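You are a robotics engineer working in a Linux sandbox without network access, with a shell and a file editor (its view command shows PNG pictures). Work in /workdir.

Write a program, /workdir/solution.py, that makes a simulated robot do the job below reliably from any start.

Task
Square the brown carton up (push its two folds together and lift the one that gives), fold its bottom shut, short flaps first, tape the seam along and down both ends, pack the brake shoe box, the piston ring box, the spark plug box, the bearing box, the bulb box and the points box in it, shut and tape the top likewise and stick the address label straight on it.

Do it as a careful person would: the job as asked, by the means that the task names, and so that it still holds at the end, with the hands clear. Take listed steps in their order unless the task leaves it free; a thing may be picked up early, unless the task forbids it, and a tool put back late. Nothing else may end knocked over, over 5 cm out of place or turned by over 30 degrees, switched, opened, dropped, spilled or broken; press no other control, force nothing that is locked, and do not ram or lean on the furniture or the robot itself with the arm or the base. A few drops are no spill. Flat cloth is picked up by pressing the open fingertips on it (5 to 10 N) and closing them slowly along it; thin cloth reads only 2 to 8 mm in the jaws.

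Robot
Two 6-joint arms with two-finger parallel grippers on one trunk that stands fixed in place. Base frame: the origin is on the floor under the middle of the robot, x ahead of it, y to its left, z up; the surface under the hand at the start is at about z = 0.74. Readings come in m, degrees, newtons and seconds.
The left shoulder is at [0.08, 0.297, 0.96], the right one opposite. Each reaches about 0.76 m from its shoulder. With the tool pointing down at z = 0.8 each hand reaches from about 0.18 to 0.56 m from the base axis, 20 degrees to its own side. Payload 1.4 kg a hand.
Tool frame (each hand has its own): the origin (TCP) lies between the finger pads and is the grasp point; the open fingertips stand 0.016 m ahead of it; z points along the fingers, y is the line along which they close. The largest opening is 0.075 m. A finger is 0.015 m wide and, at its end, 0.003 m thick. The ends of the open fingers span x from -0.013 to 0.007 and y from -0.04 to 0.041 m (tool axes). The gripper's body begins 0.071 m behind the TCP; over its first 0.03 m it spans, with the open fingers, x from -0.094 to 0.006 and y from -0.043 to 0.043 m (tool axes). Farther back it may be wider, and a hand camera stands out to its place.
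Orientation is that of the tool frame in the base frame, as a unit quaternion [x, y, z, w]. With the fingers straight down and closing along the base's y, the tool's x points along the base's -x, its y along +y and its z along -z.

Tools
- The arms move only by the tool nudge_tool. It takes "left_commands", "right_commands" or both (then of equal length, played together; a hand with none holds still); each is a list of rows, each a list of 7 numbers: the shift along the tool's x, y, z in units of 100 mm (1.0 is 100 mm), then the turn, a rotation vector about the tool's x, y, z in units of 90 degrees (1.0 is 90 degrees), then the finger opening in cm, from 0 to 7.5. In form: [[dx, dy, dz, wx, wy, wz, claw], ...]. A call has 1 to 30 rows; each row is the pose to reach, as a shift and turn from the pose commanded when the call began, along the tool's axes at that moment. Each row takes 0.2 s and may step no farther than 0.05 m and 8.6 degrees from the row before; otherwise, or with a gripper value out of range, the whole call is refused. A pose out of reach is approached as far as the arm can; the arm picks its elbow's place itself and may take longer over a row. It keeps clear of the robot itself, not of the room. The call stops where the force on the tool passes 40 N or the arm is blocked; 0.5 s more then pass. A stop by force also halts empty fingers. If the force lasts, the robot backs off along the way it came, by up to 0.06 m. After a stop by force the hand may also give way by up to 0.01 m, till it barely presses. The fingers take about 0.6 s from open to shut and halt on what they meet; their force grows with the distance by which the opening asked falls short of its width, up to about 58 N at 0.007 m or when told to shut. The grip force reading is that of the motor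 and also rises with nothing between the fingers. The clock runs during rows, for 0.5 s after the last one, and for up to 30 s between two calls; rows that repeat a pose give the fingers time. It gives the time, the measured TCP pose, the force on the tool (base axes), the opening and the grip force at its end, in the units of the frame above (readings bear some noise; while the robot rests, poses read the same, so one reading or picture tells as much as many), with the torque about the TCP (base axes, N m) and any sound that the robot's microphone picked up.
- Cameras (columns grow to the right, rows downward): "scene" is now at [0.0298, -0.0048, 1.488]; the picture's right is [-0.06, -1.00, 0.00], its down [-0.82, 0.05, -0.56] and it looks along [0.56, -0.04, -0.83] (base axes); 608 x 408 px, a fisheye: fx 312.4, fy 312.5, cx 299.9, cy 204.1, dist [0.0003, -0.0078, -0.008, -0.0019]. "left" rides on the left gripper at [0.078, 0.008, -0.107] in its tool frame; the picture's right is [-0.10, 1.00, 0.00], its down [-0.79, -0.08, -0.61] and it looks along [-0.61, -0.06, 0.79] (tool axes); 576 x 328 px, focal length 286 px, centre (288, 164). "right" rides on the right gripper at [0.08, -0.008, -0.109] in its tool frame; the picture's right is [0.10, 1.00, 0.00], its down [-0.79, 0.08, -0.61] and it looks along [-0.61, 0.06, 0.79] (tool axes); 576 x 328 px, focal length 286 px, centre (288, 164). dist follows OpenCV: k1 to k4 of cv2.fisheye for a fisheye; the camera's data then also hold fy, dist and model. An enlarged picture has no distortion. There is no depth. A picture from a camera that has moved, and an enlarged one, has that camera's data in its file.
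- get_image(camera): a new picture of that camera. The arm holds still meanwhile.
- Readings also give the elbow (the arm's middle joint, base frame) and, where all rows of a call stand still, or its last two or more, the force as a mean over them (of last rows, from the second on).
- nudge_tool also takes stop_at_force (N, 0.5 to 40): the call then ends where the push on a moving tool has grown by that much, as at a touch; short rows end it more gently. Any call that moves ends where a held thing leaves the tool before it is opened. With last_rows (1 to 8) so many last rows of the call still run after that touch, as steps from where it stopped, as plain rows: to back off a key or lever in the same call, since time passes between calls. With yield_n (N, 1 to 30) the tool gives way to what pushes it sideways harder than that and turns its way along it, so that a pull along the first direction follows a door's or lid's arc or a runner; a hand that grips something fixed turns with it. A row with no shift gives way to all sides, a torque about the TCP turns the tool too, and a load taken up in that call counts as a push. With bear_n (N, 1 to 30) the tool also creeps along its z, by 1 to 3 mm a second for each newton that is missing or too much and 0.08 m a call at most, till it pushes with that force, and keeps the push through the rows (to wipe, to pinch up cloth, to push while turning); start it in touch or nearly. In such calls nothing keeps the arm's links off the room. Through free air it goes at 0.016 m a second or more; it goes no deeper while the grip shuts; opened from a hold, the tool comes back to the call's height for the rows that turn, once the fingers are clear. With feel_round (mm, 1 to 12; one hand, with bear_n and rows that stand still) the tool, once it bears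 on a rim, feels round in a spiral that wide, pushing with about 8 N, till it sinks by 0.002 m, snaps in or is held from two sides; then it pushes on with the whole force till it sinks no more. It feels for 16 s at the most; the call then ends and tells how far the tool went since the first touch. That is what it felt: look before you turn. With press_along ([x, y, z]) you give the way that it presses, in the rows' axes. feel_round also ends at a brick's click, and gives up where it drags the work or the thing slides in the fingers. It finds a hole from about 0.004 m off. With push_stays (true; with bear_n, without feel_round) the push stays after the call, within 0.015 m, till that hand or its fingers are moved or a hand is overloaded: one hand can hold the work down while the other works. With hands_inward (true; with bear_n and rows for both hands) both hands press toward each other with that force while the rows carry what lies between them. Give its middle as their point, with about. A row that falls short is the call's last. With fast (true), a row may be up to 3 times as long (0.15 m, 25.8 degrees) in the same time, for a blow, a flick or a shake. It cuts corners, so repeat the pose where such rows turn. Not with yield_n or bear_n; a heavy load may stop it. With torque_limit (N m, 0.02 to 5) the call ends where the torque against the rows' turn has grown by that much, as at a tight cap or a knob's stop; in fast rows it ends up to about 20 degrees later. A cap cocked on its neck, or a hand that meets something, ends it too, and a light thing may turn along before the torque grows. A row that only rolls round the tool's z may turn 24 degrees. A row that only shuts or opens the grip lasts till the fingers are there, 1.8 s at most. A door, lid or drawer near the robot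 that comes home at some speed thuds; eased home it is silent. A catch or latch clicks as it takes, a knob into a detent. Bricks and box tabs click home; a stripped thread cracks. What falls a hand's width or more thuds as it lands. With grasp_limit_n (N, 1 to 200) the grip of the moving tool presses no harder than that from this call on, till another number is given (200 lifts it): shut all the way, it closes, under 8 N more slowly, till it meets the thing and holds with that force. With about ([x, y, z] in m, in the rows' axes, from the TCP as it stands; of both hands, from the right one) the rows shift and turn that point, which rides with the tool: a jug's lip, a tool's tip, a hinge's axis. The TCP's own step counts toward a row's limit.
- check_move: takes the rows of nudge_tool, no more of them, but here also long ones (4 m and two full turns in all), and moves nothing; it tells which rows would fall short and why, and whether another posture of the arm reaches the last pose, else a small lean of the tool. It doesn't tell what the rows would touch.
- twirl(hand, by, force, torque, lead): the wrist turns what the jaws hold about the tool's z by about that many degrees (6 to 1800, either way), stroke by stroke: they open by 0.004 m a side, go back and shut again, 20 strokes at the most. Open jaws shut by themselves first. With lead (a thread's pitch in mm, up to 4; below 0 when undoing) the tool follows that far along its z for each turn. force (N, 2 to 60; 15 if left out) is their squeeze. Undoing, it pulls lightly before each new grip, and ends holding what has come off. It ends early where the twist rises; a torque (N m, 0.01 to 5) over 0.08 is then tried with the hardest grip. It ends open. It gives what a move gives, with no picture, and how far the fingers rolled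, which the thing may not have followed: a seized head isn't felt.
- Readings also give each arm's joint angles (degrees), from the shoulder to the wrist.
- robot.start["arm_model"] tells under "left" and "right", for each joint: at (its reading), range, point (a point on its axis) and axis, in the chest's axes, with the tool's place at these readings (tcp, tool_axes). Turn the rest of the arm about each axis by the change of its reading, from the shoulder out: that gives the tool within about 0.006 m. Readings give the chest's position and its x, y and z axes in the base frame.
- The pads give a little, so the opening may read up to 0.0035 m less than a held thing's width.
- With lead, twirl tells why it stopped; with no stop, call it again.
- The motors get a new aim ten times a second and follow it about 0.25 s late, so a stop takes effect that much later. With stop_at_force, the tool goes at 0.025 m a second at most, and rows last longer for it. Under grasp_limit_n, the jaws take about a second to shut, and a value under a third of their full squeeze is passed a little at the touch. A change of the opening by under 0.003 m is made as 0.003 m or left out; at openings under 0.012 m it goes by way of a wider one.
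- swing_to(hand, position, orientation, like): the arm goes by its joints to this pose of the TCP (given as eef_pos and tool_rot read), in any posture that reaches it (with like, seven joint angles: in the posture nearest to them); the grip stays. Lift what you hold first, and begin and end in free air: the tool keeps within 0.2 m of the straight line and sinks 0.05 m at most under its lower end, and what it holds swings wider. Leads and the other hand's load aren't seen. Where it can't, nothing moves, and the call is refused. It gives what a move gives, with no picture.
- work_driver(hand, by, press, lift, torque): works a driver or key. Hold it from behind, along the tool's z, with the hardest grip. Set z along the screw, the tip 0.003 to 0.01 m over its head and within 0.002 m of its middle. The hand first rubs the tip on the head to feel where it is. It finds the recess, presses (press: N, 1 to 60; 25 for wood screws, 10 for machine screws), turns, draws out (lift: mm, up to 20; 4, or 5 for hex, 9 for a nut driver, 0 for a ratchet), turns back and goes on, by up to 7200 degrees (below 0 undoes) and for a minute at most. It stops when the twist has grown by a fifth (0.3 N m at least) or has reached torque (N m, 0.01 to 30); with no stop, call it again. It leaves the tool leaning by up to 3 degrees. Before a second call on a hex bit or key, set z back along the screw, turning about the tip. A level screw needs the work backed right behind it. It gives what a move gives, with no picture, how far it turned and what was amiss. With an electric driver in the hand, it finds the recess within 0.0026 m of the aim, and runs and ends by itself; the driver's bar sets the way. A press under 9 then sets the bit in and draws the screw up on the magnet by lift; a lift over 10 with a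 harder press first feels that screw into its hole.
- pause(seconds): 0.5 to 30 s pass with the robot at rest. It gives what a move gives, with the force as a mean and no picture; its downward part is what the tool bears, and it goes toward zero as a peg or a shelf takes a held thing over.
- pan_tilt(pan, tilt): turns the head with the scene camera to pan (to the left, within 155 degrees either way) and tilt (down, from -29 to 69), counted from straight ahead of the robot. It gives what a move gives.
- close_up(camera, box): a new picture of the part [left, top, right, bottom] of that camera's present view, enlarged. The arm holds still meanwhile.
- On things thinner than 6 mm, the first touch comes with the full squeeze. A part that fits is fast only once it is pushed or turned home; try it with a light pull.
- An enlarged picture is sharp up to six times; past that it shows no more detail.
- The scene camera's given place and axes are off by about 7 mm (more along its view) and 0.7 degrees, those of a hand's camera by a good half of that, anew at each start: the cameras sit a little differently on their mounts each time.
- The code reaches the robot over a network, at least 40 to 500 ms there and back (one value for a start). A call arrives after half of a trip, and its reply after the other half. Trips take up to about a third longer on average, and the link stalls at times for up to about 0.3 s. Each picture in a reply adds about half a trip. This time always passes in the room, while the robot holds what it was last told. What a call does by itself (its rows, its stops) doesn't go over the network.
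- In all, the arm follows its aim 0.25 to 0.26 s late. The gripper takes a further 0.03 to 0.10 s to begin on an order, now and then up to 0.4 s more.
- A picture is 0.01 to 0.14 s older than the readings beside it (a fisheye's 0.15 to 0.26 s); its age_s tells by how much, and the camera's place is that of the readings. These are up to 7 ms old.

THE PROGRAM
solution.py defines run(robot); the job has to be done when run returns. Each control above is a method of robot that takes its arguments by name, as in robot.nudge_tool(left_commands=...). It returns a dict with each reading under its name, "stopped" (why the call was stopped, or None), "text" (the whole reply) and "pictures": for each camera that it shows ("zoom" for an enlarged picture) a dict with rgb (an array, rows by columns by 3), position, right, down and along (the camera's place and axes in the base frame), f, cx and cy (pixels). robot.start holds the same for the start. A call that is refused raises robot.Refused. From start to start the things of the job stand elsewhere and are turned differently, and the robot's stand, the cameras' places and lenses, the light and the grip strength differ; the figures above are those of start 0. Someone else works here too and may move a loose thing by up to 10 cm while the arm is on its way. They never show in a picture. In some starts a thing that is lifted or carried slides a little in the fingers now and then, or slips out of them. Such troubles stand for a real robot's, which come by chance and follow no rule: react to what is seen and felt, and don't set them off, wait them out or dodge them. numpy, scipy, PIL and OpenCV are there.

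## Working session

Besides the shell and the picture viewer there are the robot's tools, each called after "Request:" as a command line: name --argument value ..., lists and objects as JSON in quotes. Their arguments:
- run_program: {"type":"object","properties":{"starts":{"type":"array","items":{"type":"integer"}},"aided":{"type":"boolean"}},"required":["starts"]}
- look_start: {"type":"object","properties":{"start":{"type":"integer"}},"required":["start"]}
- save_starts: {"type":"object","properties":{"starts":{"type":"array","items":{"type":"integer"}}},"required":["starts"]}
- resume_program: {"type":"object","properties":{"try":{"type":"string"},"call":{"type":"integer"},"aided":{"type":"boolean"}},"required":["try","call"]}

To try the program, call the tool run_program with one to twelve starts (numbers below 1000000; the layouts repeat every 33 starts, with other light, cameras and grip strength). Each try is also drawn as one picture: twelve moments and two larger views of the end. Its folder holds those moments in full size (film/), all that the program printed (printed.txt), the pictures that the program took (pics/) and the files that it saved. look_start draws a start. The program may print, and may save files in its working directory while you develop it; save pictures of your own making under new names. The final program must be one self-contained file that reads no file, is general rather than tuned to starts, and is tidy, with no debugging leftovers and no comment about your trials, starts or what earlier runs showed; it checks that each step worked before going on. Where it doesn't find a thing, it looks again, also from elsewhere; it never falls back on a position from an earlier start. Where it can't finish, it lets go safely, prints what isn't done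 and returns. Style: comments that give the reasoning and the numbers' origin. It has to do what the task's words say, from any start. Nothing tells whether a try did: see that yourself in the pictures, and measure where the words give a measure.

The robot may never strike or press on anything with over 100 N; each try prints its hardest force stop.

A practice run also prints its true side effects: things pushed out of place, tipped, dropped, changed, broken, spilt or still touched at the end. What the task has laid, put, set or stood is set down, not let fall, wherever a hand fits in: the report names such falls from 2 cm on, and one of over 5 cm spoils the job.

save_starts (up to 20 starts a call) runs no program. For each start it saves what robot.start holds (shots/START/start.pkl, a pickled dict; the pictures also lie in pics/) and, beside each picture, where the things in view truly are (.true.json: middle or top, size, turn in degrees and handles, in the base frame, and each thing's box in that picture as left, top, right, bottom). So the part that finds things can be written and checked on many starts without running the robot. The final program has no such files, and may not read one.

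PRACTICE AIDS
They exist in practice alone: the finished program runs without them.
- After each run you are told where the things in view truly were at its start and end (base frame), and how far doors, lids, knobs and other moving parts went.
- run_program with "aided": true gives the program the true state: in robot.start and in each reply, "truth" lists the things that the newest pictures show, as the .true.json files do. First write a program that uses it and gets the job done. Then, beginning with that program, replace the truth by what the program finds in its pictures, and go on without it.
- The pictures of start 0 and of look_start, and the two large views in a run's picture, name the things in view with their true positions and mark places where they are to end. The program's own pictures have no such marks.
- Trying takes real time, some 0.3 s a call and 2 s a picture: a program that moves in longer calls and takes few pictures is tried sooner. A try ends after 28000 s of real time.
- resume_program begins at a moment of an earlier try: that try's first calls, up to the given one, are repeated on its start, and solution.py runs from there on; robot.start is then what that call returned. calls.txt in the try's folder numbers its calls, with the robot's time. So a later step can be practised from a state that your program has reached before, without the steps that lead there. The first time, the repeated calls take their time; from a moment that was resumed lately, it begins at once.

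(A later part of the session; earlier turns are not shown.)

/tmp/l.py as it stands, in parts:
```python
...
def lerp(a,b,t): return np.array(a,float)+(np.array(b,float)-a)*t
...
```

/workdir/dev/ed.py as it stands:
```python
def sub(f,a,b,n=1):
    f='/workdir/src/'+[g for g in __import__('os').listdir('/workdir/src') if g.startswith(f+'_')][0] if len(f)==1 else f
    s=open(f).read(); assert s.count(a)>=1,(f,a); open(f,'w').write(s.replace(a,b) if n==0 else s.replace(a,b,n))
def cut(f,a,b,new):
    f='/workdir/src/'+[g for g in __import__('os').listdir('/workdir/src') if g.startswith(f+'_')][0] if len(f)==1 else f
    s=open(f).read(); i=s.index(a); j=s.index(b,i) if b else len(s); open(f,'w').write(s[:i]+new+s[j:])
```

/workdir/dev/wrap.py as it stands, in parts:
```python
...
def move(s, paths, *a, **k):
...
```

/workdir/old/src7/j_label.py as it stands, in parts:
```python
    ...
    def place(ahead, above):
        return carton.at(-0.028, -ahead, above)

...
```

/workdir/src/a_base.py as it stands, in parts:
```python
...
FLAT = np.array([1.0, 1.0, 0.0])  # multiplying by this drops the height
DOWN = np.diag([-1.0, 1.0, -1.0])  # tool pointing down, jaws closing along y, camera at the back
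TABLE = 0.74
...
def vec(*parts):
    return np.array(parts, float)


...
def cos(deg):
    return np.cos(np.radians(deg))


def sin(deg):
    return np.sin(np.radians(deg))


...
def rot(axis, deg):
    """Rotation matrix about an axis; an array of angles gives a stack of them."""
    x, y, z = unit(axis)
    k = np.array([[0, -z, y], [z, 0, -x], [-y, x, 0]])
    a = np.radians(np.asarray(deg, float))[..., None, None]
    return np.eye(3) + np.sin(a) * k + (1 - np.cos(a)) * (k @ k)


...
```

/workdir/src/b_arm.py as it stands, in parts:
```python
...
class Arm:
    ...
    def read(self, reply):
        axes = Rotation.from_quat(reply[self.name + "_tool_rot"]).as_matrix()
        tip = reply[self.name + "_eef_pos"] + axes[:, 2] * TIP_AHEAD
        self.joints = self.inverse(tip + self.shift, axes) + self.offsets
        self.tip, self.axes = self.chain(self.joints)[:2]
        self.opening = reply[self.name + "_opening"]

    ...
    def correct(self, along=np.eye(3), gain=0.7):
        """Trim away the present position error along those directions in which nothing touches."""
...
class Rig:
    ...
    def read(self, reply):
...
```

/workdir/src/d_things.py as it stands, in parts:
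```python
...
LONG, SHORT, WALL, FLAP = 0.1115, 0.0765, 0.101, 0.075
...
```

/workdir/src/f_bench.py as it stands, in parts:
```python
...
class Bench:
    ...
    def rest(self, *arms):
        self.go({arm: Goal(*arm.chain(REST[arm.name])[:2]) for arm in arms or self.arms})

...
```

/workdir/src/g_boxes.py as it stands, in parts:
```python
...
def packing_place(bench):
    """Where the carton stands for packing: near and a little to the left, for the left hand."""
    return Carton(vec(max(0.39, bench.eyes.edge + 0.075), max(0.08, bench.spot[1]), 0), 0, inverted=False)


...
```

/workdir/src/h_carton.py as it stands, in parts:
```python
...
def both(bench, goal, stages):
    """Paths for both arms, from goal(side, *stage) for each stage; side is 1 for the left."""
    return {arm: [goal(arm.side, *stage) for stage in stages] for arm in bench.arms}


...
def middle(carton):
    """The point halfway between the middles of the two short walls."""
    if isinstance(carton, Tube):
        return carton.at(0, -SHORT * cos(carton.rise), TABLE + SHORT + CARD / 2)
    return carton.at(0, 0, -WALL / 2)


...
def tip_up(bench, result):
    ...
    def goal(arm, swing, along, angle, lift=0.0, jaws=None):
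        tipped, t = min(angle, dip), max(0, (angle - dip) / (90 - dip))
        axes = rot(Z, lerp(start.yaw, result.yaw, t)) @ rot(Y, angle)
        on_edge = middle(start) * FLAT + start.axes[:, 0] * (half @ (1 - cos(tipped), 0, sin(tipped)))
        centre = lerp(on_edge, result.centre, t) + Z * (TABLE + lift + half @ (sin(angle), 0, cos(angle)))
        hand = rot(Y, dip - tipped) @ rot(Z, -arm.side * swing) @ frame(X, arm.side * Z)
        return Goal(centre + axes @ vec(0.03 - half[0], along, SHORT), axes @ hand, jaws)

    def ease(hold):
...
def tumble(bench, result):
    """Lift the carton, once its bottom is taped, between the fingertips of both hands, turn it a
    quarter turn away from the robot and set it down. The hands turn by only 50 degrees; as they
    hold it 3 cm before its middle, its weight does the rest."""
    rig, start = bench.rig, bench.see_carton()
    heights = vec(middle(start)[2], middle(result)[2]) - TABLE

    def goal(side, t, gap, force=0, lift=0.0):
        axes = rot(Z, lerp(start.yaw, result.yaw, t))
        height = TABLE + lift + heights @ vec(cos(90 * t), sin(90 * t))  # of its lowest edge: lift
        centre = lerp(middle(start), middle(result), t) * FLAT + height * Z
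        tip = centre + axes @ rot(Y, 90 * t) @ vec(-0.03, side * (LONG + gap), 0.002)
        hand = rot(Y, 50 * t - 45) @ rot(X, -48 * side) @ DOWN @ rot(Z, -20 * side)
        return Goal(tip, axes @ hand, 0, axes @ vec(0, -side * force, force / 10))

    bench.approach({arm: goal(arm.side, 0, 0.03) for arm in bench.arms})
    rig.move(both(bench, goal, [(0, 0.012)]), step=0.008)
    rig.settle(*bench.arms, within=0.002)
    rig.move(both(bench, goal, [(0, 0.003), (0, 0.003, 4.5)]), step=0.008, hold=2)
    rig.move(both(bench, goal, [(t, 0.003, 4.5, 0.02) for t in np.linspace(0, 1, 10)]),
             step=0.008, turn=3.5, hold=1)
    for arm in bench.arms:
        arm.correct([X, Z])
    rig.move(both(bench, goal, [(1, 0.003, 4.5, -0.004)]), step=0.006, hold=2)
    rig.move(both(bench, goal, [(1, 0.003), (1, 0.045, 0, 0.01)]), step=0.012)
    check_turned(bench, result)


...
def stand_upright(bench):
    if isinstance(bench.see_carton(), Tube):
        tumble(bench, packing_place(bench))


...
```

```bash
cd /workdir/dev; cat > e_.py <<'E'
exec(open('/workdir/dev/ed.py').read())
sub('h','''    quarter turn away from the robot and set it down. The hands turn by only 50 degrees; as they
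    hold it 3 cm before its middle, its weight does the rest."""''','''    quarter turn away from the robot and set it down. The hands turn by only 55 degrees; for the
    rest they set it on its edge, 4 cm short of its place, and roll it over that."""''')
sub('h','''        axes = rot(Z, lerp(start.yaw, result.yaw, t))
        height = TABLE + lift + heights @ vec(cos(90 * t), sin(90 * t))  # of its lowest edge: lift
        centre = lerp(middle(start), middle(result), t) * FLAT + height * Z
        tip = centre + axes @ rot(Y, 90 * t) @ vec(-0.03, side * (LONG + gap), 0.002)
        hand = rot(Y, 50 * t - 45) @ rot(X, -48 * side) @ DOWN @ rot(Z, -20 * side)
''','''        carried, rolled = min(t / 0.6, 1), max(0, (t - 0.6) / 0.4)
        axes = rot(Z, lerp(start.yaw, result.yaw, carried))
        height = TABLE + lift + heights @ vec(cos(90 * t), sin(90 * t))  # of its lowest edge: lift
        centre = lerp(middle(start), middle(result) - 0.04 * (1 - rolled) * X, carried)
        tip = centre * FLAT + height * Z + axes @ rot(Y, 90 * t) @ vec(-0.03, side * (LONG + gap), 0.002)
        hand = rot(Y, 55 * carried - 45) @ rot(X, -48 * side) @ DOWN @ rot(Z, -20 * side)
''')
sub('h','''    rig.move(both(bench, goal, [(t, 0.003, 4.5, 0.02) for t in np.linspace(0, 1, 10)]),
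             step=0.008, turn=3.5, hold=1)
    for arm in bench.arms:
        arm.correct([X, Z])
''','''    rig.move(both(bench, goal, [(t, 0.003, 4.5, np.interp(t, (0.5, 0.7), (0.02, 0)))
                                for t in np.linspace(0, 1, 11)]), step=0.008, turn=3.5, hold=1)
    for arm in bench.arms:
        arm.correct([X, Z])
''')
sub('h','''        tumble(bench, packing_place(bench))
''','''        place = packing_place(bench)  # the edge that it rolls on has to come down on the table
        tumble(bench, replace(place, centre=np.maximum(place.centre, (bench.eyes.edge + 0.09) * X)))
''')
E
python e_.py; sed -n '/^class Tube/,/^class Gun/p' ../src/d_things.py; (Q=1 N=9 timeout 280 python dry.py 8 4 2>&1 | cut -c1-200)
```

```text
class Tube:
    """The carton lying on a long wall. At a rise of 0 degrees it is flat, at 90 it is square."""

    centre: np.ndarray  # of the wall that it lies on, at z = 0
    yaw: float
    rise: float
    taped: bool = False  # its far end is shut
    scales = (0.006, 0.006, 4, 8)

    @property
    def axes(self):
        return rot(Z, self.yaw)

    def at(self, across, along, z):
        return self.centre + self.axes @ vec(across, along, z)

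    def numbers(self):
        return np.r_[self.centre[:2], self.yaw, self.rise]

    def having(self, p):
        return replace(self, centre=vec(p[0], p[1], 0), yaw=p[2], rise=np.clip(p[3], 0, 150))

    def parts(self):
        layers = ((0, TABLE), (-FOLD * cos(self.rise), TABLE + 2 * CARD + FOLD * sin(self.rise)))
        ends = (-WALL / 2 - FLAP, WALL / 2 + (CARD if self.taped else FLAP))
        return [self.centre + vec(*((x, y + shift, z) for x in ends for y in (-LONG, LONG)
                                    for shift, z in layers)) @ self.axes.T]

    def blocks(self):
        local = self.parts()[0] @ self.axes
        return [Block(self.axes @ local.mean(0), self.axes, np.ptp(local, axis=0) / 2)]


@dataclass
class Carton:
    """The carton standing: inverted, on the edges of its top flaps, or upright on its bottom."""

    centre: np.ndarray  # at z = 0
    yaw: float
    inverted: bool
    flaps: np.ndarray = field(default_factory=lambda: np.zeros(4))  # by side: 0 open, 90 shut
    skew: float = 0.0  # degrees out of square
    taped: bool = False  # its upper end is shut for good
    scales = (0.006, 0.006, 4, 3, 20, 20, 20, 20)

    @property
    def axes(self):
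        return rot(Z, self.yaw)

    @property
    def top(self):
        """The height of the long flaps' hinges."""
        return TABLE + WALL + (FLAP + 0.001 if self.inverted else 0.002)

    def at(self, across, along, above):
        return self.centre + self.axes @ vec(across, along, self.top + above)

    def numbers(self):
        return np.r_[self.centre[:2], self.yaw, self.skew, self.flaps]

    def having(self, p):
        return replace(self, centre=vec(p[0], p[1], 0), yaw=p[2], skew=p[3],
                       flaps=self.flaps if self.taped else np.clip(p[4:], -60, 90))

    def flap(self, side, angle):
        """The middle of a flap's hinge, and as axes its outer normal, hinge and way to its edge."""
        out = self.axes @ SIDES[side]
        along = np.cross(Z, out)
        hinge = self.at(*SIDES[side, :2] * (SHORT, LONG), -CARD * (side % 2))
        return hinge, rot(along, -angle) @ np.column_stack([out, along, Z])

    def blocks(self):
        height = (self.top - TABLE) / 2
        blocks = [Block(self.at(0, 0, -height), self.axes, vec(SHORT, LONG, height))]
        for side, angle in enumerate(self.flaps):
            hinge, axes = self.flap(side, angle)
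            half = vec(CARD / 4, (SHORT if side % 2 else LONG) - 0.002, FLAP / 2)
            blocks.append(Block(hinge + axes[:, 2] * FLAP / 2, axes, half))
        return blocks

    def parts(self):
        shear = np.outer(self.axes[:, 0], self.axes[:, 1]) * sin(self.skew)
        corners = [block.corners() for block in self.blocks()]
        return [points + (points - self.centre) @ shear for points in corners]


@dataclass
class Gun:
== start 8 0.193 -0.483
   making room  {} l:poi(-2,22) >0.38,0.38 l:bul(-2,35) >0.40,0.47 l:bea(-2,22) >0.31,0.38 l:pis(-2,22) >0.34,0.52 l:spa(22,40) >0.49,0.43
   folding the long bottom flaps  {'arms': 0.005}
   taping the bottom  {'arms': 0.008} >0.30,-0.32 >0.30,-0.32
== start 4 0.343 -0.433
   making room  {'rpis': -0.007, 'lean': (3, 'right', [0.38, 0.32, 0.83], 'miss 0')} l:poi(-2,22) >0.38,0.43 l:spa(14,40) >0.53,0.50 r:pis(52,9) >0.38,0.32 l:pis(-2,22) >0.50,0.56
   squaring the carton  {'lean': (5, 'right', [0.47, 0.14, 0.91], 'miss 0')}
   standing it on its top  {'lean': (3, 'left', [0.53, 0.02, 1.03], 'miss 0')}
   folding the long bottom flaps  {'arms': 0.005}
   taping the bottom  {'arms': 0.007} >0.47,-0.26 >0.47,-0.26
```

```bash
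cd /workdir; ls; wc -l src/*; ls runs | tail -12
```

```text
dev
old
pics
runs
shots
solution.py
src
start0
v
   133 src/a_base.py
   400 src/b_arm.py
   137 src/c_view.py
   178 src/d_things.py
   314 src/e_eyes.py
   319 src/f_bench.py
   316 src/g_boxes.py
   506 src/h_carton.py
   252 src/i_tape.py
   108 src/j_label.py
    32 src/k_run.py
  2695 total
113_start33
114_start47
115_start47
116_start37
117_start33
117_start37
117_start41
117_start42
117_start44
117_start47
117_start48
117_start52
```

```bash
cd /workdir; cat src/h_carton.py
```

```text
# ----------------------------------------------------------------------------------------- carton

def between(start, end, t):
    """A carton part of the way to the place of another."""
    return replace(start, centre=lerp(start.centre, end.centre, t),
                   yaw=start.yaw + t * (end.yaw - start.yaw))


def both(bench, goal, stages):
    """Paths for both arms, from goal(side, *stage) for each stage; side is 1 for the left."""
    return {arm: [goal(arm.side, *stage) for stage in stages] for arm in bench.arms}


def drag_flat(bench, target):
    """Slide the flat carton under the fingertips of both hands."""
    start = bench.carton

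    def goal(side, t, above, force=0):
        tube = between(start, target, t)
        return Goal(tube.at(0, 0.115 * side - 0.075, TABLE + 0.009 + above),
                    tube.axes @ rot(Y, -12) @ rot(X, -20 * side) @ DOWN, 0, -force * Z)

    bench.approach({arm: goal(arm.side, 0, 0.05) for arm in bench.arms})
    bench.rig.move(both(bench, goal, [(0, 0), (0, 0, 3.5), (0.5, 0, 3.5), (1, 0, 3.5)]), step=0.01)
    for arm in bench.arms:
        arm.correct([X, Y], gain=1)  # the hands lag under the table's friction
    bench.rig.move(both(bench, goal, [(1, 0, 3.5)] * 3 + [(1, 0), (1, 0.06)]), step=0.015)
    bench.rest()
    bench.see_carton(between(start, target, 1), start)


def fold_hands(tube, angle, inward=0, down=0, gap=0.0, depth=None):
    """Both hands on the folds of a carton that has risen so far, pushing so.

    The left fingertips stand on the table at the left fold, rise off it once the wall is steep,
    and draw back as it leans out over them. The open right hand hooks the right fold: the outer
    pad lies against it, and the inner finger on the top wall. Or else the outer finger reaches
    only to a depth below the top.
    """
    away = np.interp(angle, (110, 135), (0, 1))
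    height = np.interp(angle, (60, 80, 110, 135), (-0.003, 0.016, 0.016, 0.052))
    foot = Goal(tube.at(0, LONG + gap + 0.1 * away, TABLE + height),
                tube.axes @ rot(Z, 20 * away) @ rot(X, -np.interp(angle, (45, 100), (42, 58))) @ DOWN,
                0, -inward * tube.axes[:, 1])
    lean = np.interp(angle, (40, 90), (15, 25))
    axes = tube.axes @ rot(Y, -np.interp(angle, (40, 120), (0, 18))) @ rot(X, lean) @ DOWN
    depth = WIDE * sin(lean) if depth is None else depth
    under = depth * min(sin(lean) / cos(lean), cos(angle) / sin(angle))
    outer = tube.at(0, under - gap - LONG - FOLD * cos(angle),
                    TABLE + 2 * CARD + FOLD * sin(angle) - depth)
    return foot, Goal(outer + WIDE / 2 * axes[:, 1], axes, WIDE, tube.axes @ vec(0, inward, -down))


def push_folds(bench, stages, shift=0, **options):
    """Take the hands through stages of fold_hands, shifting the carton on the way."""
    tube = bench.carton
    tubes = [replace(tube, centre=tube.centre + t * shift) for t in np.linspace(0, 1, len(stages))]
    paths = zip(*(fold_hands(tube, *stage) for tube, stage in zip(tubes, stages)))
    bench.rig.move(dict(zip(bench.arms, map(list, paths))), **options)
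    bench.carton = tubes[-1]


def fold_span(bench):
    """From the right fold to the left one, as the hands feel it; the fingers give by 1 cm."""
    right = bench.right
    return bench.left.tip - right.tip + WIDE / 2 * right.axes[:, 1] + 0.01 * Y


def pushing(torque, angles, depth=None):
    """Stages for push_folds that put a torque on the creases. The push is never aimed above the
    left fold, or the light carton would tip up."""
    downs = np.interp(angles, (10, 38, 55, 90, 110, 135), (2, 3.5, 4.5, 6, 6.5, 7))
    inwards = np.clip((torque / FOLD + downs * cos(angles)) / sin(angles), 0, 18 * torque)
    return [(*stage, 0, depth) for stage in zip(angles, inwards, downs)]


def start_fold(bench, height, force):
    """Open the flat carton to 38 degrees; False if it does not give. It is a straight strut that
    gives only to a push on the upper layer of the right fold, 9 to 12.5 mm above the table."""
    right = bench.right
    push_folds(bench, [(2, 0, 0, 0.018, 0.025)], step=0.005, hold=2)  # feel for the table
    depth = 0.025 - (right.tip[2] - right.aim.tip[2]) - height
    for _ in range(6):  # the hand's height changes as it moves in, so it is trimmed there
        push_folds(bench, [(2, 0, 0, 0.008, depth)], step=0.008, hold=1)
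        push_folds(bench, [(2, 3, 0, -0.003, depth)], step=0.005, hold=2)
        flat = norm(fold_span(bench))
        if flat < 2 * LONG + FOLD - 0.008:  # the finger has slid over the fold
            return False
        if right.correct([Z]) < 0.0012:
            break
    # A hard push locks it flat, so the fold is lifted first, and its weight opens it a little.
    # The push keeps to the line between the folds, which rises 0.4 times as steeply as the wall.
    stages = [(angle, push, push * 0.4 * sin(angle - 2), -0.002, depth)
              for angle, push in ((2, 5), (12, 6), (16, force), (25, force - 1), (38, 10))]
    push_folds(bench, stages, step=0.006, hold=1)
    if norm(fold_span(bench)) < flat - 0.01:  # by 2 cm if it has opened, 5 mm if it has only tipped
        return True
    push_folds(bench, stages[1::-1] + [(2, 3, 0, 0, depth)], step=0.01)
    return False


def raise_fold(bench, angle, depth):
    """Push the walls on to upright; gives the torque that it took, or None. The right hand is
    never aimed far ahead of the fold: if it lags, it presses down, and that stalls the carton."""
    torque = 0.65  # N m; more if the carton hangs back, less if it runs ahead
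    for _ in range(12):
        aim = np.clip(angle + 14, 38, 95)
        push_folds(bench, pushing(torque, np.linspace(angle, aim, 3), depth), step=0.008, hold=1)
        across = fold_span(bench) @ bench.carton.axes[:, 1] - 2 * LONG
        angle = np.degrees(np.arccos(np.clip(across / FOLD, -0.3, 0.9)))
        torque = np.clip(torque + 0.01 * (aim - angle), 0.35, 1)
        if angle > 85:
            return torque
    return None


def lift_fold(bench, height, force):
    """Push the two folds together and lift the right one, on until the carton leans over as far
    as its creases go. They spring back by about 45 degrees; the longer they are held, the less."""
    rig, right, tube = bench.rig, bench.right, bench.carton
    flat = tube.rise < 8
    outside = (2, 0, 0, 0.012, 0.002) if flat else (tube.rise, 0, 0, 0.012)
    bench.approach({arm: goal.moved(0.05 * Z)
                    for arm, goal in zip(bench.arms, fold_hands(tube, *outside))})
    push_folds(bench, [outside], step=0.012)
    gives = not flat or start_fold(bench, height, force)
    right.trim = np.zeros(3)
    # A fingertip that has pushed on the upper layer stays in the groove that opens along the fold.
    angle, depth = (38, CARD) if flat else (tube.rise, None)
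    if torque := gives and raise_fold(bench, angle, depth):
        # Upright, it needs less room; so it is moved to where the right arm can follow it.
        place = np.minimum(squaring_place(bench).centre, bench.spot + vec(1, 0.07, 0))
        push_folds(bench, pushing(torque, (95, 100, 105, 110), depth), place - tube.centre,
                   step=0.008, hold=1)
        for arm in bench.arms:  # only past upright does the push from above go the right way
            arm.correct([tube.axes[:, 1]], gain=1)
        push_folds(bench, pushing(0.55, (110, 110, 110, 118, 126, 135)), step=0.008)
        rig.pause(5 if tube.rise < 70 else 15)
        stages = ((135, 0), (120, 0.005), (100, 0.015), (75, 0.025), (75, 0.06))
        rig.move({right: [fold_hands(bench.carton, angle, gap=gap)[1].moved(gap * Z)
                          for angle, gap in stages]}, step=0.012)
        # Its foot slides out to the right while it leans over.
        bench.carton = replace(tube, centre=bench.carton.centre - 0.07 * Y, rise=88)
    else:
        rig.move({arm: Goal(arm.tip + 0.05 * Z, arm.aim.axes) for arm in bench.arms}, step=0.012)
    bench.rest()
    bench.see_carton(bench.carton, tube)


def square(bench):
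    bench.see_carton()
    for height, force in ((0.0105, 13), (0.012, 15), (0.009, 15), (0.011, 18), (0.013, 18)):
        for _ in range(3):
            if bench.carton.rise < 14 and shifted(bench.carton, squaring_place(bench), 0.015, 6):
                drag_flat(bench, squaring_place(bench))
        if bench.carton.rise < 84:
            lift_fold(bench, height, force)
    if bench.carton.rise < 84:
        raise Trouble("the carton is not square")


def pinches(bench, arm, start, end, wall, aside):
    """How easily, and with what tool axes, a hand can push on a wall all along the way."""
    towards, tilt, roll = grid(range(-60, 61, 15), range(35, 80, 10), range(-180, 180, 20))
    ease = np.full(len(tilt), np.inf)
    for t, gap in ((0, 0.007), (0.5, 0.007), (1, 0.007), (0, 0.03), (1, 0.03)):
        carton = between(start, end, t)
        point, normal = on_wall(carton, wall, aside)
        # The hand turns by half as much as the carton.
        axes = tilted(bearing(-normal) + towards + (0.5 - t) * (end.yaw - start.yaw) / 2, tilt, roll)
        things = bench.things(bench.carton) + carton.blocks()
        alive = ease > 0
        ease[alive] = np.minimum(ease[alive], bench.ease(arm, point + gap * normal, axes[alive],
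                                                         things, 0))
        if t == 0:
            first = axes
    # Fingers that point at the wall hold by their tips; their backs are slippery.
    merit = np.minimum(ease, 1.2) + 0.7 * cos(towards) * sin(tilt) - 0.0005 * abs(roll)
    return ease[merit.argmax()], first[merit.argmax()]


def on_wall(carton, wall, aside=0.0):
    """Where fingertips touch a wall, so far anticlockwise of its middle, and its outer normal."""
    normal = carton.axes @ SIDES[wall]
    height = TABLE + SHORT if isinstance(carton, Tube) else carton.top - 0.035
    point = carton.centre + normal * ((LONG if wall % 2 else SHORT) + 0.005) + height * Z
    return point + aside * np.cross(Z, normal), normal


def plan_stroke(bench, target, aside):
    """The next part of the way to a place that both hands can follow: where the carton gets to,
    and for each side the wall to push on and the tool axes to begin with."""
    start = bench.carton
    strokes = int(abs(target.yaw - start.yaw) / 40) + 1
    walls = (LEFT_SIDE, RIGHT_SIDE) if isinstance(start, Tube) else range(4)
    if abs(target.yaw - start.yaw) < 5:  # a heavy carton is better pushed than dragged by friction
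        walls = sorted(walls, key=lambda w: -abs(on_wall(start, w)[1] @ (target.centre - start.centre)))
    best, plan = 0.3, None
    for share, wall in product(np.array([1, 0.6, 0.3]) / strokes, walls):
        if on_wall(start, wall)[1][1] > 0 and best < 0.9:
            end, sides = between(start, target, share), {1: wall, -1: (wall + 2) % 4}
            found = {arm.side: pinches(bench, arm, start, end, sides[arm.side], aside)
                     for arm in bench.arms}
            if (ease := min(found[1][0], found[-1][0])) > best:
                best, plan = ease, (end, {side: (sides[side], found[side][1]) for side in sides})
    if not plan:
        raise Trouble("the carton stands where the hands can't take it")
    return plan


def slide_stroke(bench, target):
    """Move the carton towards a place, pinched between the fingertips of both hands."""
    rig, start = bench.rig, bench.carton
    # Packed, it takes 0.25 N m to turn, more than the fingertips' friction gives. So they then
    # push 5 cm off the walls' middles, as a couple.
    packed = 1 - len(bench.boxes()) / len(BOXES)
    couple = packed > 0.5 and abs(target.yaw - start.yaw) > 5
    aside = 0.05 * couple * np.sign(target.yaw - start.yaw)
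    force = 2 if couple else 5 + 3 * packed
    end, hands = plan_stroke(bench, target, aside)

    def goal(side, t, gap, force=0):
        wall, axes = hands[side]
        point, normal = on_wall(between(start, end, t), wall, aside)
        return Goal(point + gap * normal, rot(Z, t * (end.yaw - start.yaw) / 2) @ axes, 0,
                    -force * normal)

    bench.approach({arm: goal(arm.side, 0, 0.025) for arm in bench.arms})
    rig.move(both(bench, goal, [(0, 0)] + [(t, 0, force) for t in np.linspace(0, 1, 5)]),
             step=0.008, turn=2, hold=1)
    for arm in bench.arms:  # make up for the lag in the ways in which the carton gives
        normal = on_wall(end, hands[arm.side][0])[1]
        arm.correct([np.cross(Z, normal), Z] + [normal] * int(couple), gain=0.6)
    rig.move(both(bench, goal, [(1, 0, force)] * 3 + [(1, 0), (1, 0.03)]), step=0.012)
    bench.carton = end
    bench.rest()


def carry_by_flaps(bench, target):
    """Move the open carton by its two short flaps. The jaws set its shape as well as its place."""
    rig, start = bench.rig, bench.carton

    def pose(side, tilt, t, above, jaws=None):
        carton = between(start, target, t)
        axes = rot(Z, carton.yaw + (1 - t) * start.skew) @ rot(Y, -tilt) @ DOWN
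        return Goal(carton.at(0, side * LONG, FLAP - 0.027 + above), axes, jaws)

    def ease(arm, tilt):
        poses = [pose(arm.side, tilt, *stage) for stage in product((0, 0.5, 1), (0, 0.06))]
        return min(20, *(slack(arm.inverse(p.tip, p.axes)) for p in poses)) - 0.1 * abs(tilt)

    tilts = {arm.side: max(range(-20, 60, 5), key=lambda tilt: ease(arm, tilt)) for arm in bench.arms}

    def goal(side, *stage):
        return pose(side, tilts[side], *stage)

    bench.approach({arm: goal(arm.side, 0, 0.06, 0.06) for arm in bench.arms})
    rig.move(both(bench, goal, [(0, 0)]), step=0.012)
    rig.settle(*bench.arms, within=0.002)
    rig.grip(bench.arms, 30)
    rig.move(both(bench, goal, [(t, 0.012) for t in np.linspace(0, 1, 5)]), step=0.008, turn=2, hold=1)
    rig.settle(*bench.arms, within=0.003)
    rig.move(both(bench, goal, [(1, -0.004)]), step=0.005, hold=1)
    rig.release(bench.arms, 0.04)
    rig.move(both(bench, goal, [(1, 0.06)]), step=0.015)
    bench.carton = replace(target, skew=0)
    bench.rest()


def slide(bench, target):
    """Bring the carton to a place. Until a flap is folded in, only the friction in its creases
    keeps it square, and any push shears it; folding the flaps puts right up to 9 degrees."""
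    for within in np.linspace(0.014, 0.028, 8):
        carton = bench.see_carton()
        limp = isinstance(carton, Carton) and carton.inverted and carton.flaps[1::2].max() < 40
        if not shifted(carton, target, max(within, 0.016), 5) and not (limp and abs(carton.skew) > 6):
            return
        turn = wrap(target.yaw - carton.yaw, 180)
        (carry_by_flaps if limp else slide_stroke)(bench, replace(target, yaw=carton.yaw + turn))
    raise Trouble("the carton does not go to its place")


def middle(carton):
    """The point halfway between the middles of the two short walls."""
    if isinstance(carton, Tube):
        return carton.at(0, -SHORT * cos(carton.rise), TABLE + SHORT + CARD / 2)
    return carton.at(0, 0, -WALL / 2)


def check_turned(bench, result):
    start, bench.carton = bench.carton, result
    bench.rest()
    if type(bench.see_carton(result, start)) is not type(result):
        raise Trouble("the carton has not turned over")


def tip_up(bench, result):
    """Stand the open carton on its far end. Pinched, it would fold up; so one hand takes it by the
    uppermost flap. The fingers can't get there level: they hook the flap, tip the carton on its
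    far edge until the flap lies in line with them, and only then shut and lift it."""
    rig, start, dip = bench.rig, bench.see_carton(), 35
    half = vec(WALL / 2 + FLAP, 0, SHORT + CARD / 2)

    def goal(arm, swing, along, angle, lift=0.0, jaws=None):
        tipped, t = min(angle, dip), max(0, (angle - dip) / (90 - dip))
        axes = rot(Z, lerp(start.yaw, result.yaw, t)) @ rot(Y, angle)
        on_edge = middle(start) * FLAT + start.axes[:, 0] * (half @ (1 - cos(tipped), 0, sin(tipped)))
        centre = lerp(on_edge, result.centre, t) + Z * (TABLE + lift + half @ (sin(angle), 0, cos(angle)))
        hand = rot(Y, dip - tipped) @ rot(Z, -arm.side * swing) @ frame(X, arm.side * Z)
        return Goal(centre + axes @ vec(0.03 - half[0], along, SHORT), axes @ hand, jaws)

    def ease(hold):
        path = [goal(*hold, angle, 0.02 * (angle > 0)) for angle in (0, dip, 55, 72, 90)]
        tips, axes = vec(*(pose.tip for pose in path)), vec(*(pose.axes for pose in path))
        sides = [Block(start.at(0, side * LONG, TABLE + SHORT), start.axes, half) for side in (-1, 1)]
        return min(slack(hold[0].inverse(tips, axes)).min() / 8,
                   bench.ease(hold[0], tips[:1], axes[:1], sides, 0.04)[0])

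    hold = max(product(bench.arms, range(30, 61, 5), (-0.04, -0.02, 0, 0.02)), key=ease)
    arm, hooked = hold[0], goal(*hold, 0, jaws=0.04)
    bench.approach({arm: hooked.moved(0.02 * Z - 0.05 * X)})
    for _ in range(2):
        rig.move({arm: hooked}, step=0.008, hold=1)
        arm.correct()
    rig.move({arm: [goal(*hold, t * dip, jaws=lerp(0.04, 0.014, t)) for t in np.linspace(0, 1, 6)]},
             step=0.008, hold=1)
    arm.correct()
    rig.grip([arm], 30)
    rig.move({arm: [goal(*hold, angle, 0.02) for angle in np.linspace(dip, 90, 7)]},
             step=0.008, turn=3.5, hold=1)
    rig.settle(arm)
    rig.move({arm: goal(*hold, 90, 0.002)}, step=0.005, hold=1)
    rig.release([arm], 0.03)
    rig.move({arm: goal(*hold, 90, 0.07)}, step=0.012)
    check_turned(bench, result)


def tumble(bench, result):
    """Lift the carton, once its bottom is taped, between the fingertips of both hands, turn it a
    quarter turn away from the robot and set it down. The hands turn by only 55 degrees; for the
    rest they set it on its edge, 4 cm short of its place, and roll it over that."""
    rig, start = bench.rig, bench.see_carton()
    heights = vec(middle(start)[2], middle(result)[2]) - TABLE

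    def goal(side, t, gap, force=0, lift=0.0):
        carried, rolled = min(t / 0.6, 1), max(0, (t - 0.6) / 0.4)
        axes = rot(Z, lerp(start.yaw, result.yaw, carried))
        height = TABLE + lift + heights @ vec(cos(90 * t), sin(90 * t))  # of its lowest edge: lift
        centre = lerp(middle(start), middle(result) - 0.04 * (1 - rolled) * X, carried)
        tip = centre * FLAT + height * Z + axes @ rot(Y, 90 * t) @ vec(-0.03, side * (LONG + gap), 0.002)
        hand = rot(Y, 55 * carried - 45) @ rot(X, -48 * side) @ DOWN @ rot(Z, -20 * side)
        return Goal(tip, axes @ hand, 0, axes @ vec(0, -side * force, force / 10))

    bench.approach({arm: goal(arm.side, 0, 0.03) for arm in bench.arms})
    rig.move(both(bench, goal, [(0, 0.012)]), step=0.008)
    rig.settle(*bench.arms, within=0.002)
    rig.move(both(bench, goal, [(0, 0.003), (0, 0.003, 4.5)]), step=0.008, hold=2)
    rig.move(both(bench, goal, [(t, 0.003, 4.5, np.interp(t, (0.5, 0.7), (0.02, 0)))
                                for t in np.linspace(0, 1, 11)]), step=0.008, turn=3.5, hold=1)
    for arm in bench.arms:
        arm.correct([X, Z])
    rig.move(both(bench, goal, [(1, 0.003, 4.5, -0.004)]), step=0.006, hold=2)
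    rig.move(both(bench, goal, [(1, 0.003), (1, 0.045, 0, 0.01)]), step=0.012)
    check_turned(bench, result)


def stand_on_top(bench):
    """From lying to standing on the edges of its top flaps."""
    if isinstance(bench.see_carton(), Tube):
        square(bench)
        place = replace(bench.carton, centre=bench.spot + vec(0.015, 0.01, 0), yaw=0)
        if shifted(bench.carton, place, 0.14, 20) or abs(bench.carton.centre - place.centre)[0] > 0.05:
            slide(bench, place)
            square(bench)
        tip_up(bench, Carton(bench.spot, SHORT_FLAPS_YAW, inverted=True))


def lay_down(bench):
    carton = bench.see_carton()
    if isinstance(carton, Carton):
        slide(bench, replace(carton, centre=bench.spot + 0.02 * X, yaw=0))
        tumble(bench, Tube(bench.spot + 0.02 * X, 0, 90, taped=True))


def stand_upright(bench):
    if isinstance(bench.see_carton(), Tube):
        place = packing_place(bench)  # the edge that it rolls on has to come down on the table
        tumble(bench, replace(place, centre=np.maximum(place.centre, (bench.eyes.edge + 0.09) * X)))


# ------------------------------------------------------------------------------------------ flaps

# Each hand has to come at its flap from outside; these yaws of the carton leave both the reach.
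SHORT_FLAPS_YAW, LONG_FLAPS_YAW = 10, 66


def on_flap(carton, side, angle, radius, axes, force=0):
    """Shut fingers on the outer face of a flap, that far from its hinge, pressing on it."""
    hinge, flap = carton.flap(side, angle)
    return Goal(hinge + flap @ vec(CARD, 0, radius), axes, 0, -force * flap[:, 0])


def fold_short_flaps(bench):
    """Both at once, so that the pushes cancel. Held at 154 degrees, they spring back to level."""
    slide(bench, replace(bench.carton, centre=bench.spot, yaw=SHORT_FLAPS_YAW))
    rig, carton = bench.rig, bench.carton

    def goal(side, angle, force=0, opened=True, away=0.0):
        flap, radius = LEFT_SIDE if side > 0 else RIGHT_SIDE, 0.058
        if carton.flaps[flap] > 70:  # this one is down already, so the hand backs up its wall
            angle, radius, opened, force = 0, -0.02, False, force * max(0, cos(angle))
        # If the fingers slid along the flaps, the carton would fold up between them. So the jaws
        # straddle the flap's edge at first, and the outer finger pushes with its rubber pad. Once
        # the edge is below them (any sooner, it would wedge between the pads) they shut, come
        # upright and dip between the long flaps.
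        jaws = np.interp(angle, (55, 72, 88, 108), (0.048, 0.043, 0.036, 0)) * opened
        lean = np.interp(angle, (0, 60, 100, 150), (45, 36, 20, 2))
        tilt = np.interp(angle, (0, 100), (10, 8) if side > 0 else (20, 14))
        axes = carton.axes @ rot(Y, -tilt) @ rot(X, -side * lean) @ DOWN
        return on_flap(carton, flap, angle, radius, axes, force).moved(
            carton.axes @ vec(-0.018, side * away, 0.7 * away) - side * jaws / 2 * axes[:, 1], jaws=jaws)

    def outside(side, gap, above):
        return goal(side, 0).moved(carton.axes @ vec(0, side * gap, above))

    bench.approach({arm: outside(arm.side, 0.024, 0.026) for arm in bench.arms})
    rig.move(both(bench, outside, [(0.012, 0)]), step=0.012)
    rig.settle(*bench.arms, within=0.003)
    rig.move(both(bench, outside, [(0.005, 0)]))
    for angle in np.linspace(5, 154, 10):  # a call for each, so that the jaws don't get ahead
        rig.move(both(bench, goal, [(angle, 5)]), step=0.008)
        if any(norm(arm.tip - arm.aim.tip) > 0.028 or arm.opening > arm.aim.jaws + 0.004
               for arm in bench.arms):  # the hands lag by up to 0.015 while the flaps give
            rig.release(bench.arms, 0.045)
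            rig.move({arm: Goal(arm.tip + 0.07 * Z, arm.axes) for arm in bench.arms}, step=0.01)
            break
    else:
        rig.pause(4)
        rig.move(both(bench, goal, [(angle, 0, False) for angle in np.linspace(150, 45, 6)]
                      + [(45, 0, False, 0.06)]))
    bench.rest()
    down = bench.eyes.short_flaps_down(bench.see_carton(replace(carton, flaps=vec(0, 90, 0, 90))))
    bench.carton.flaps[1::2] = np.where(down, 90, 45)
    if not down.all():
        raise Trouble("a short flap has not stayed down")


def break_long_flaps(bench):
    """Start the stiff creases of the long flaps with open jaws: one finger bears on the wall at
    the hinge while the other levers the flap over. The two hands push against each other."""
    rig, carton = bench.rig, bench.carton

    def goal(side, angle, out, above, force=0):
        normal = carton.axes[:, 0] * side
        across = Z * cos(angle) - normal * sin(angle)  # from the lower finger to the upper one
        pointing = -Z * sin(angle) - normal * cos(angle)
        # The hands come in askew, and the left one upside down, to stay within their joints.
        swing, roll = (34, -5) if side > 0 else (15, 1)
        across = rot(pointing, roll) @ across
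        lower = carton.at(side * (SHORT + 0.003 + out), 0, above)
        return Goal(lower + 0.039 * across, frame(rot(across, swing) @ pointing, -side * across),
                    WIDE, -force * normal)

    bench.approach({arm: goal(arm.side, 38, 0.075, 0) for arm in bench.arms})
    for stage in ((38, 0.052, -0.004), (38, 0.04, -0.004, 4), (38, 0.02, -0.004, 7),
                  (38, 0, -0.004, 10), (52, 0, -0.015, 7), (62, 0, -0.015, 6)):
        rig.move(both(bench, goal, [stage]), step=0.008, turn=3)
        for arm in bench.arms:
            arm.correct([Z])
    rig.pause(2.5)
    rig.move(both(bench, goal, [(52, 0, -0.015), (40, 0.01, 0), (38, 0.075, 0.02)]), step=0.015, turn=4)
    bench.carton = replace(carton, flaps=vec(35, 90, 35, 90))


def press_long_flaps(bench):
    """Press both long flaps level for a while; they then rest about half shut."""
    rig, carton = bench.rig, bench.carton

    def goal(side, angle, force=0, away=0):
        first, last = ((-76, 52, -117), (-75, 49, -92)) if side > 0 else ((83, 44, 124), (86, 47, 86))
        axes = rot(Z, carton.yaw - LONG_FLAPS_YAW) @ tilted(*lerp(first, last, angle / 90))
        pose = on_flap(carton, FAR_SIDE if side > 0 else NEAR_SIDE, angle, 0.05, axes, force)
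        return pose.moved(away * (side * carton.axes[:, 0] + 0.4 * Z))

    bench.approach({arm: goal(arm.side, 15, 0, 0.03) for arm in bench.arms})
    rig.move(both(bench, goal, [(a, np.interp(a, (20, 50, 90), (0, 4, 7)))
                                for a in np.linspace(20, 90, 7)]), step=0.012)
    rig.pause(3.5)
    rig.move(both(bench, goal, [(80,), (60,), (40,), (40, 0, 0.07)]))
    bench.carton = replace(carton, flaps=vec(45, 90, 45, 90))


def fold_long_flaps(bench):
    slide(bench, replace(bench.carton, centre=bench.spot, yaw=LONG_FLAPS_YAW))
    if bench.carton.flaps[::2].min() < 22:
        break_long_flaps(bench)
        bench.rest()
        if bench.see_carton().flaps[::2].min() < 15:
            raise Trouble("a long flap has not given way")
    press_long_flaps(bench)
    bench.rest()
    # The open hand that is to hold them down spans flaps that are shut by 32 degrees or more.
    if bench.see_carton().flaps[::2].min() < 35:
        raise Trouble("a long flap has sprung back")
```

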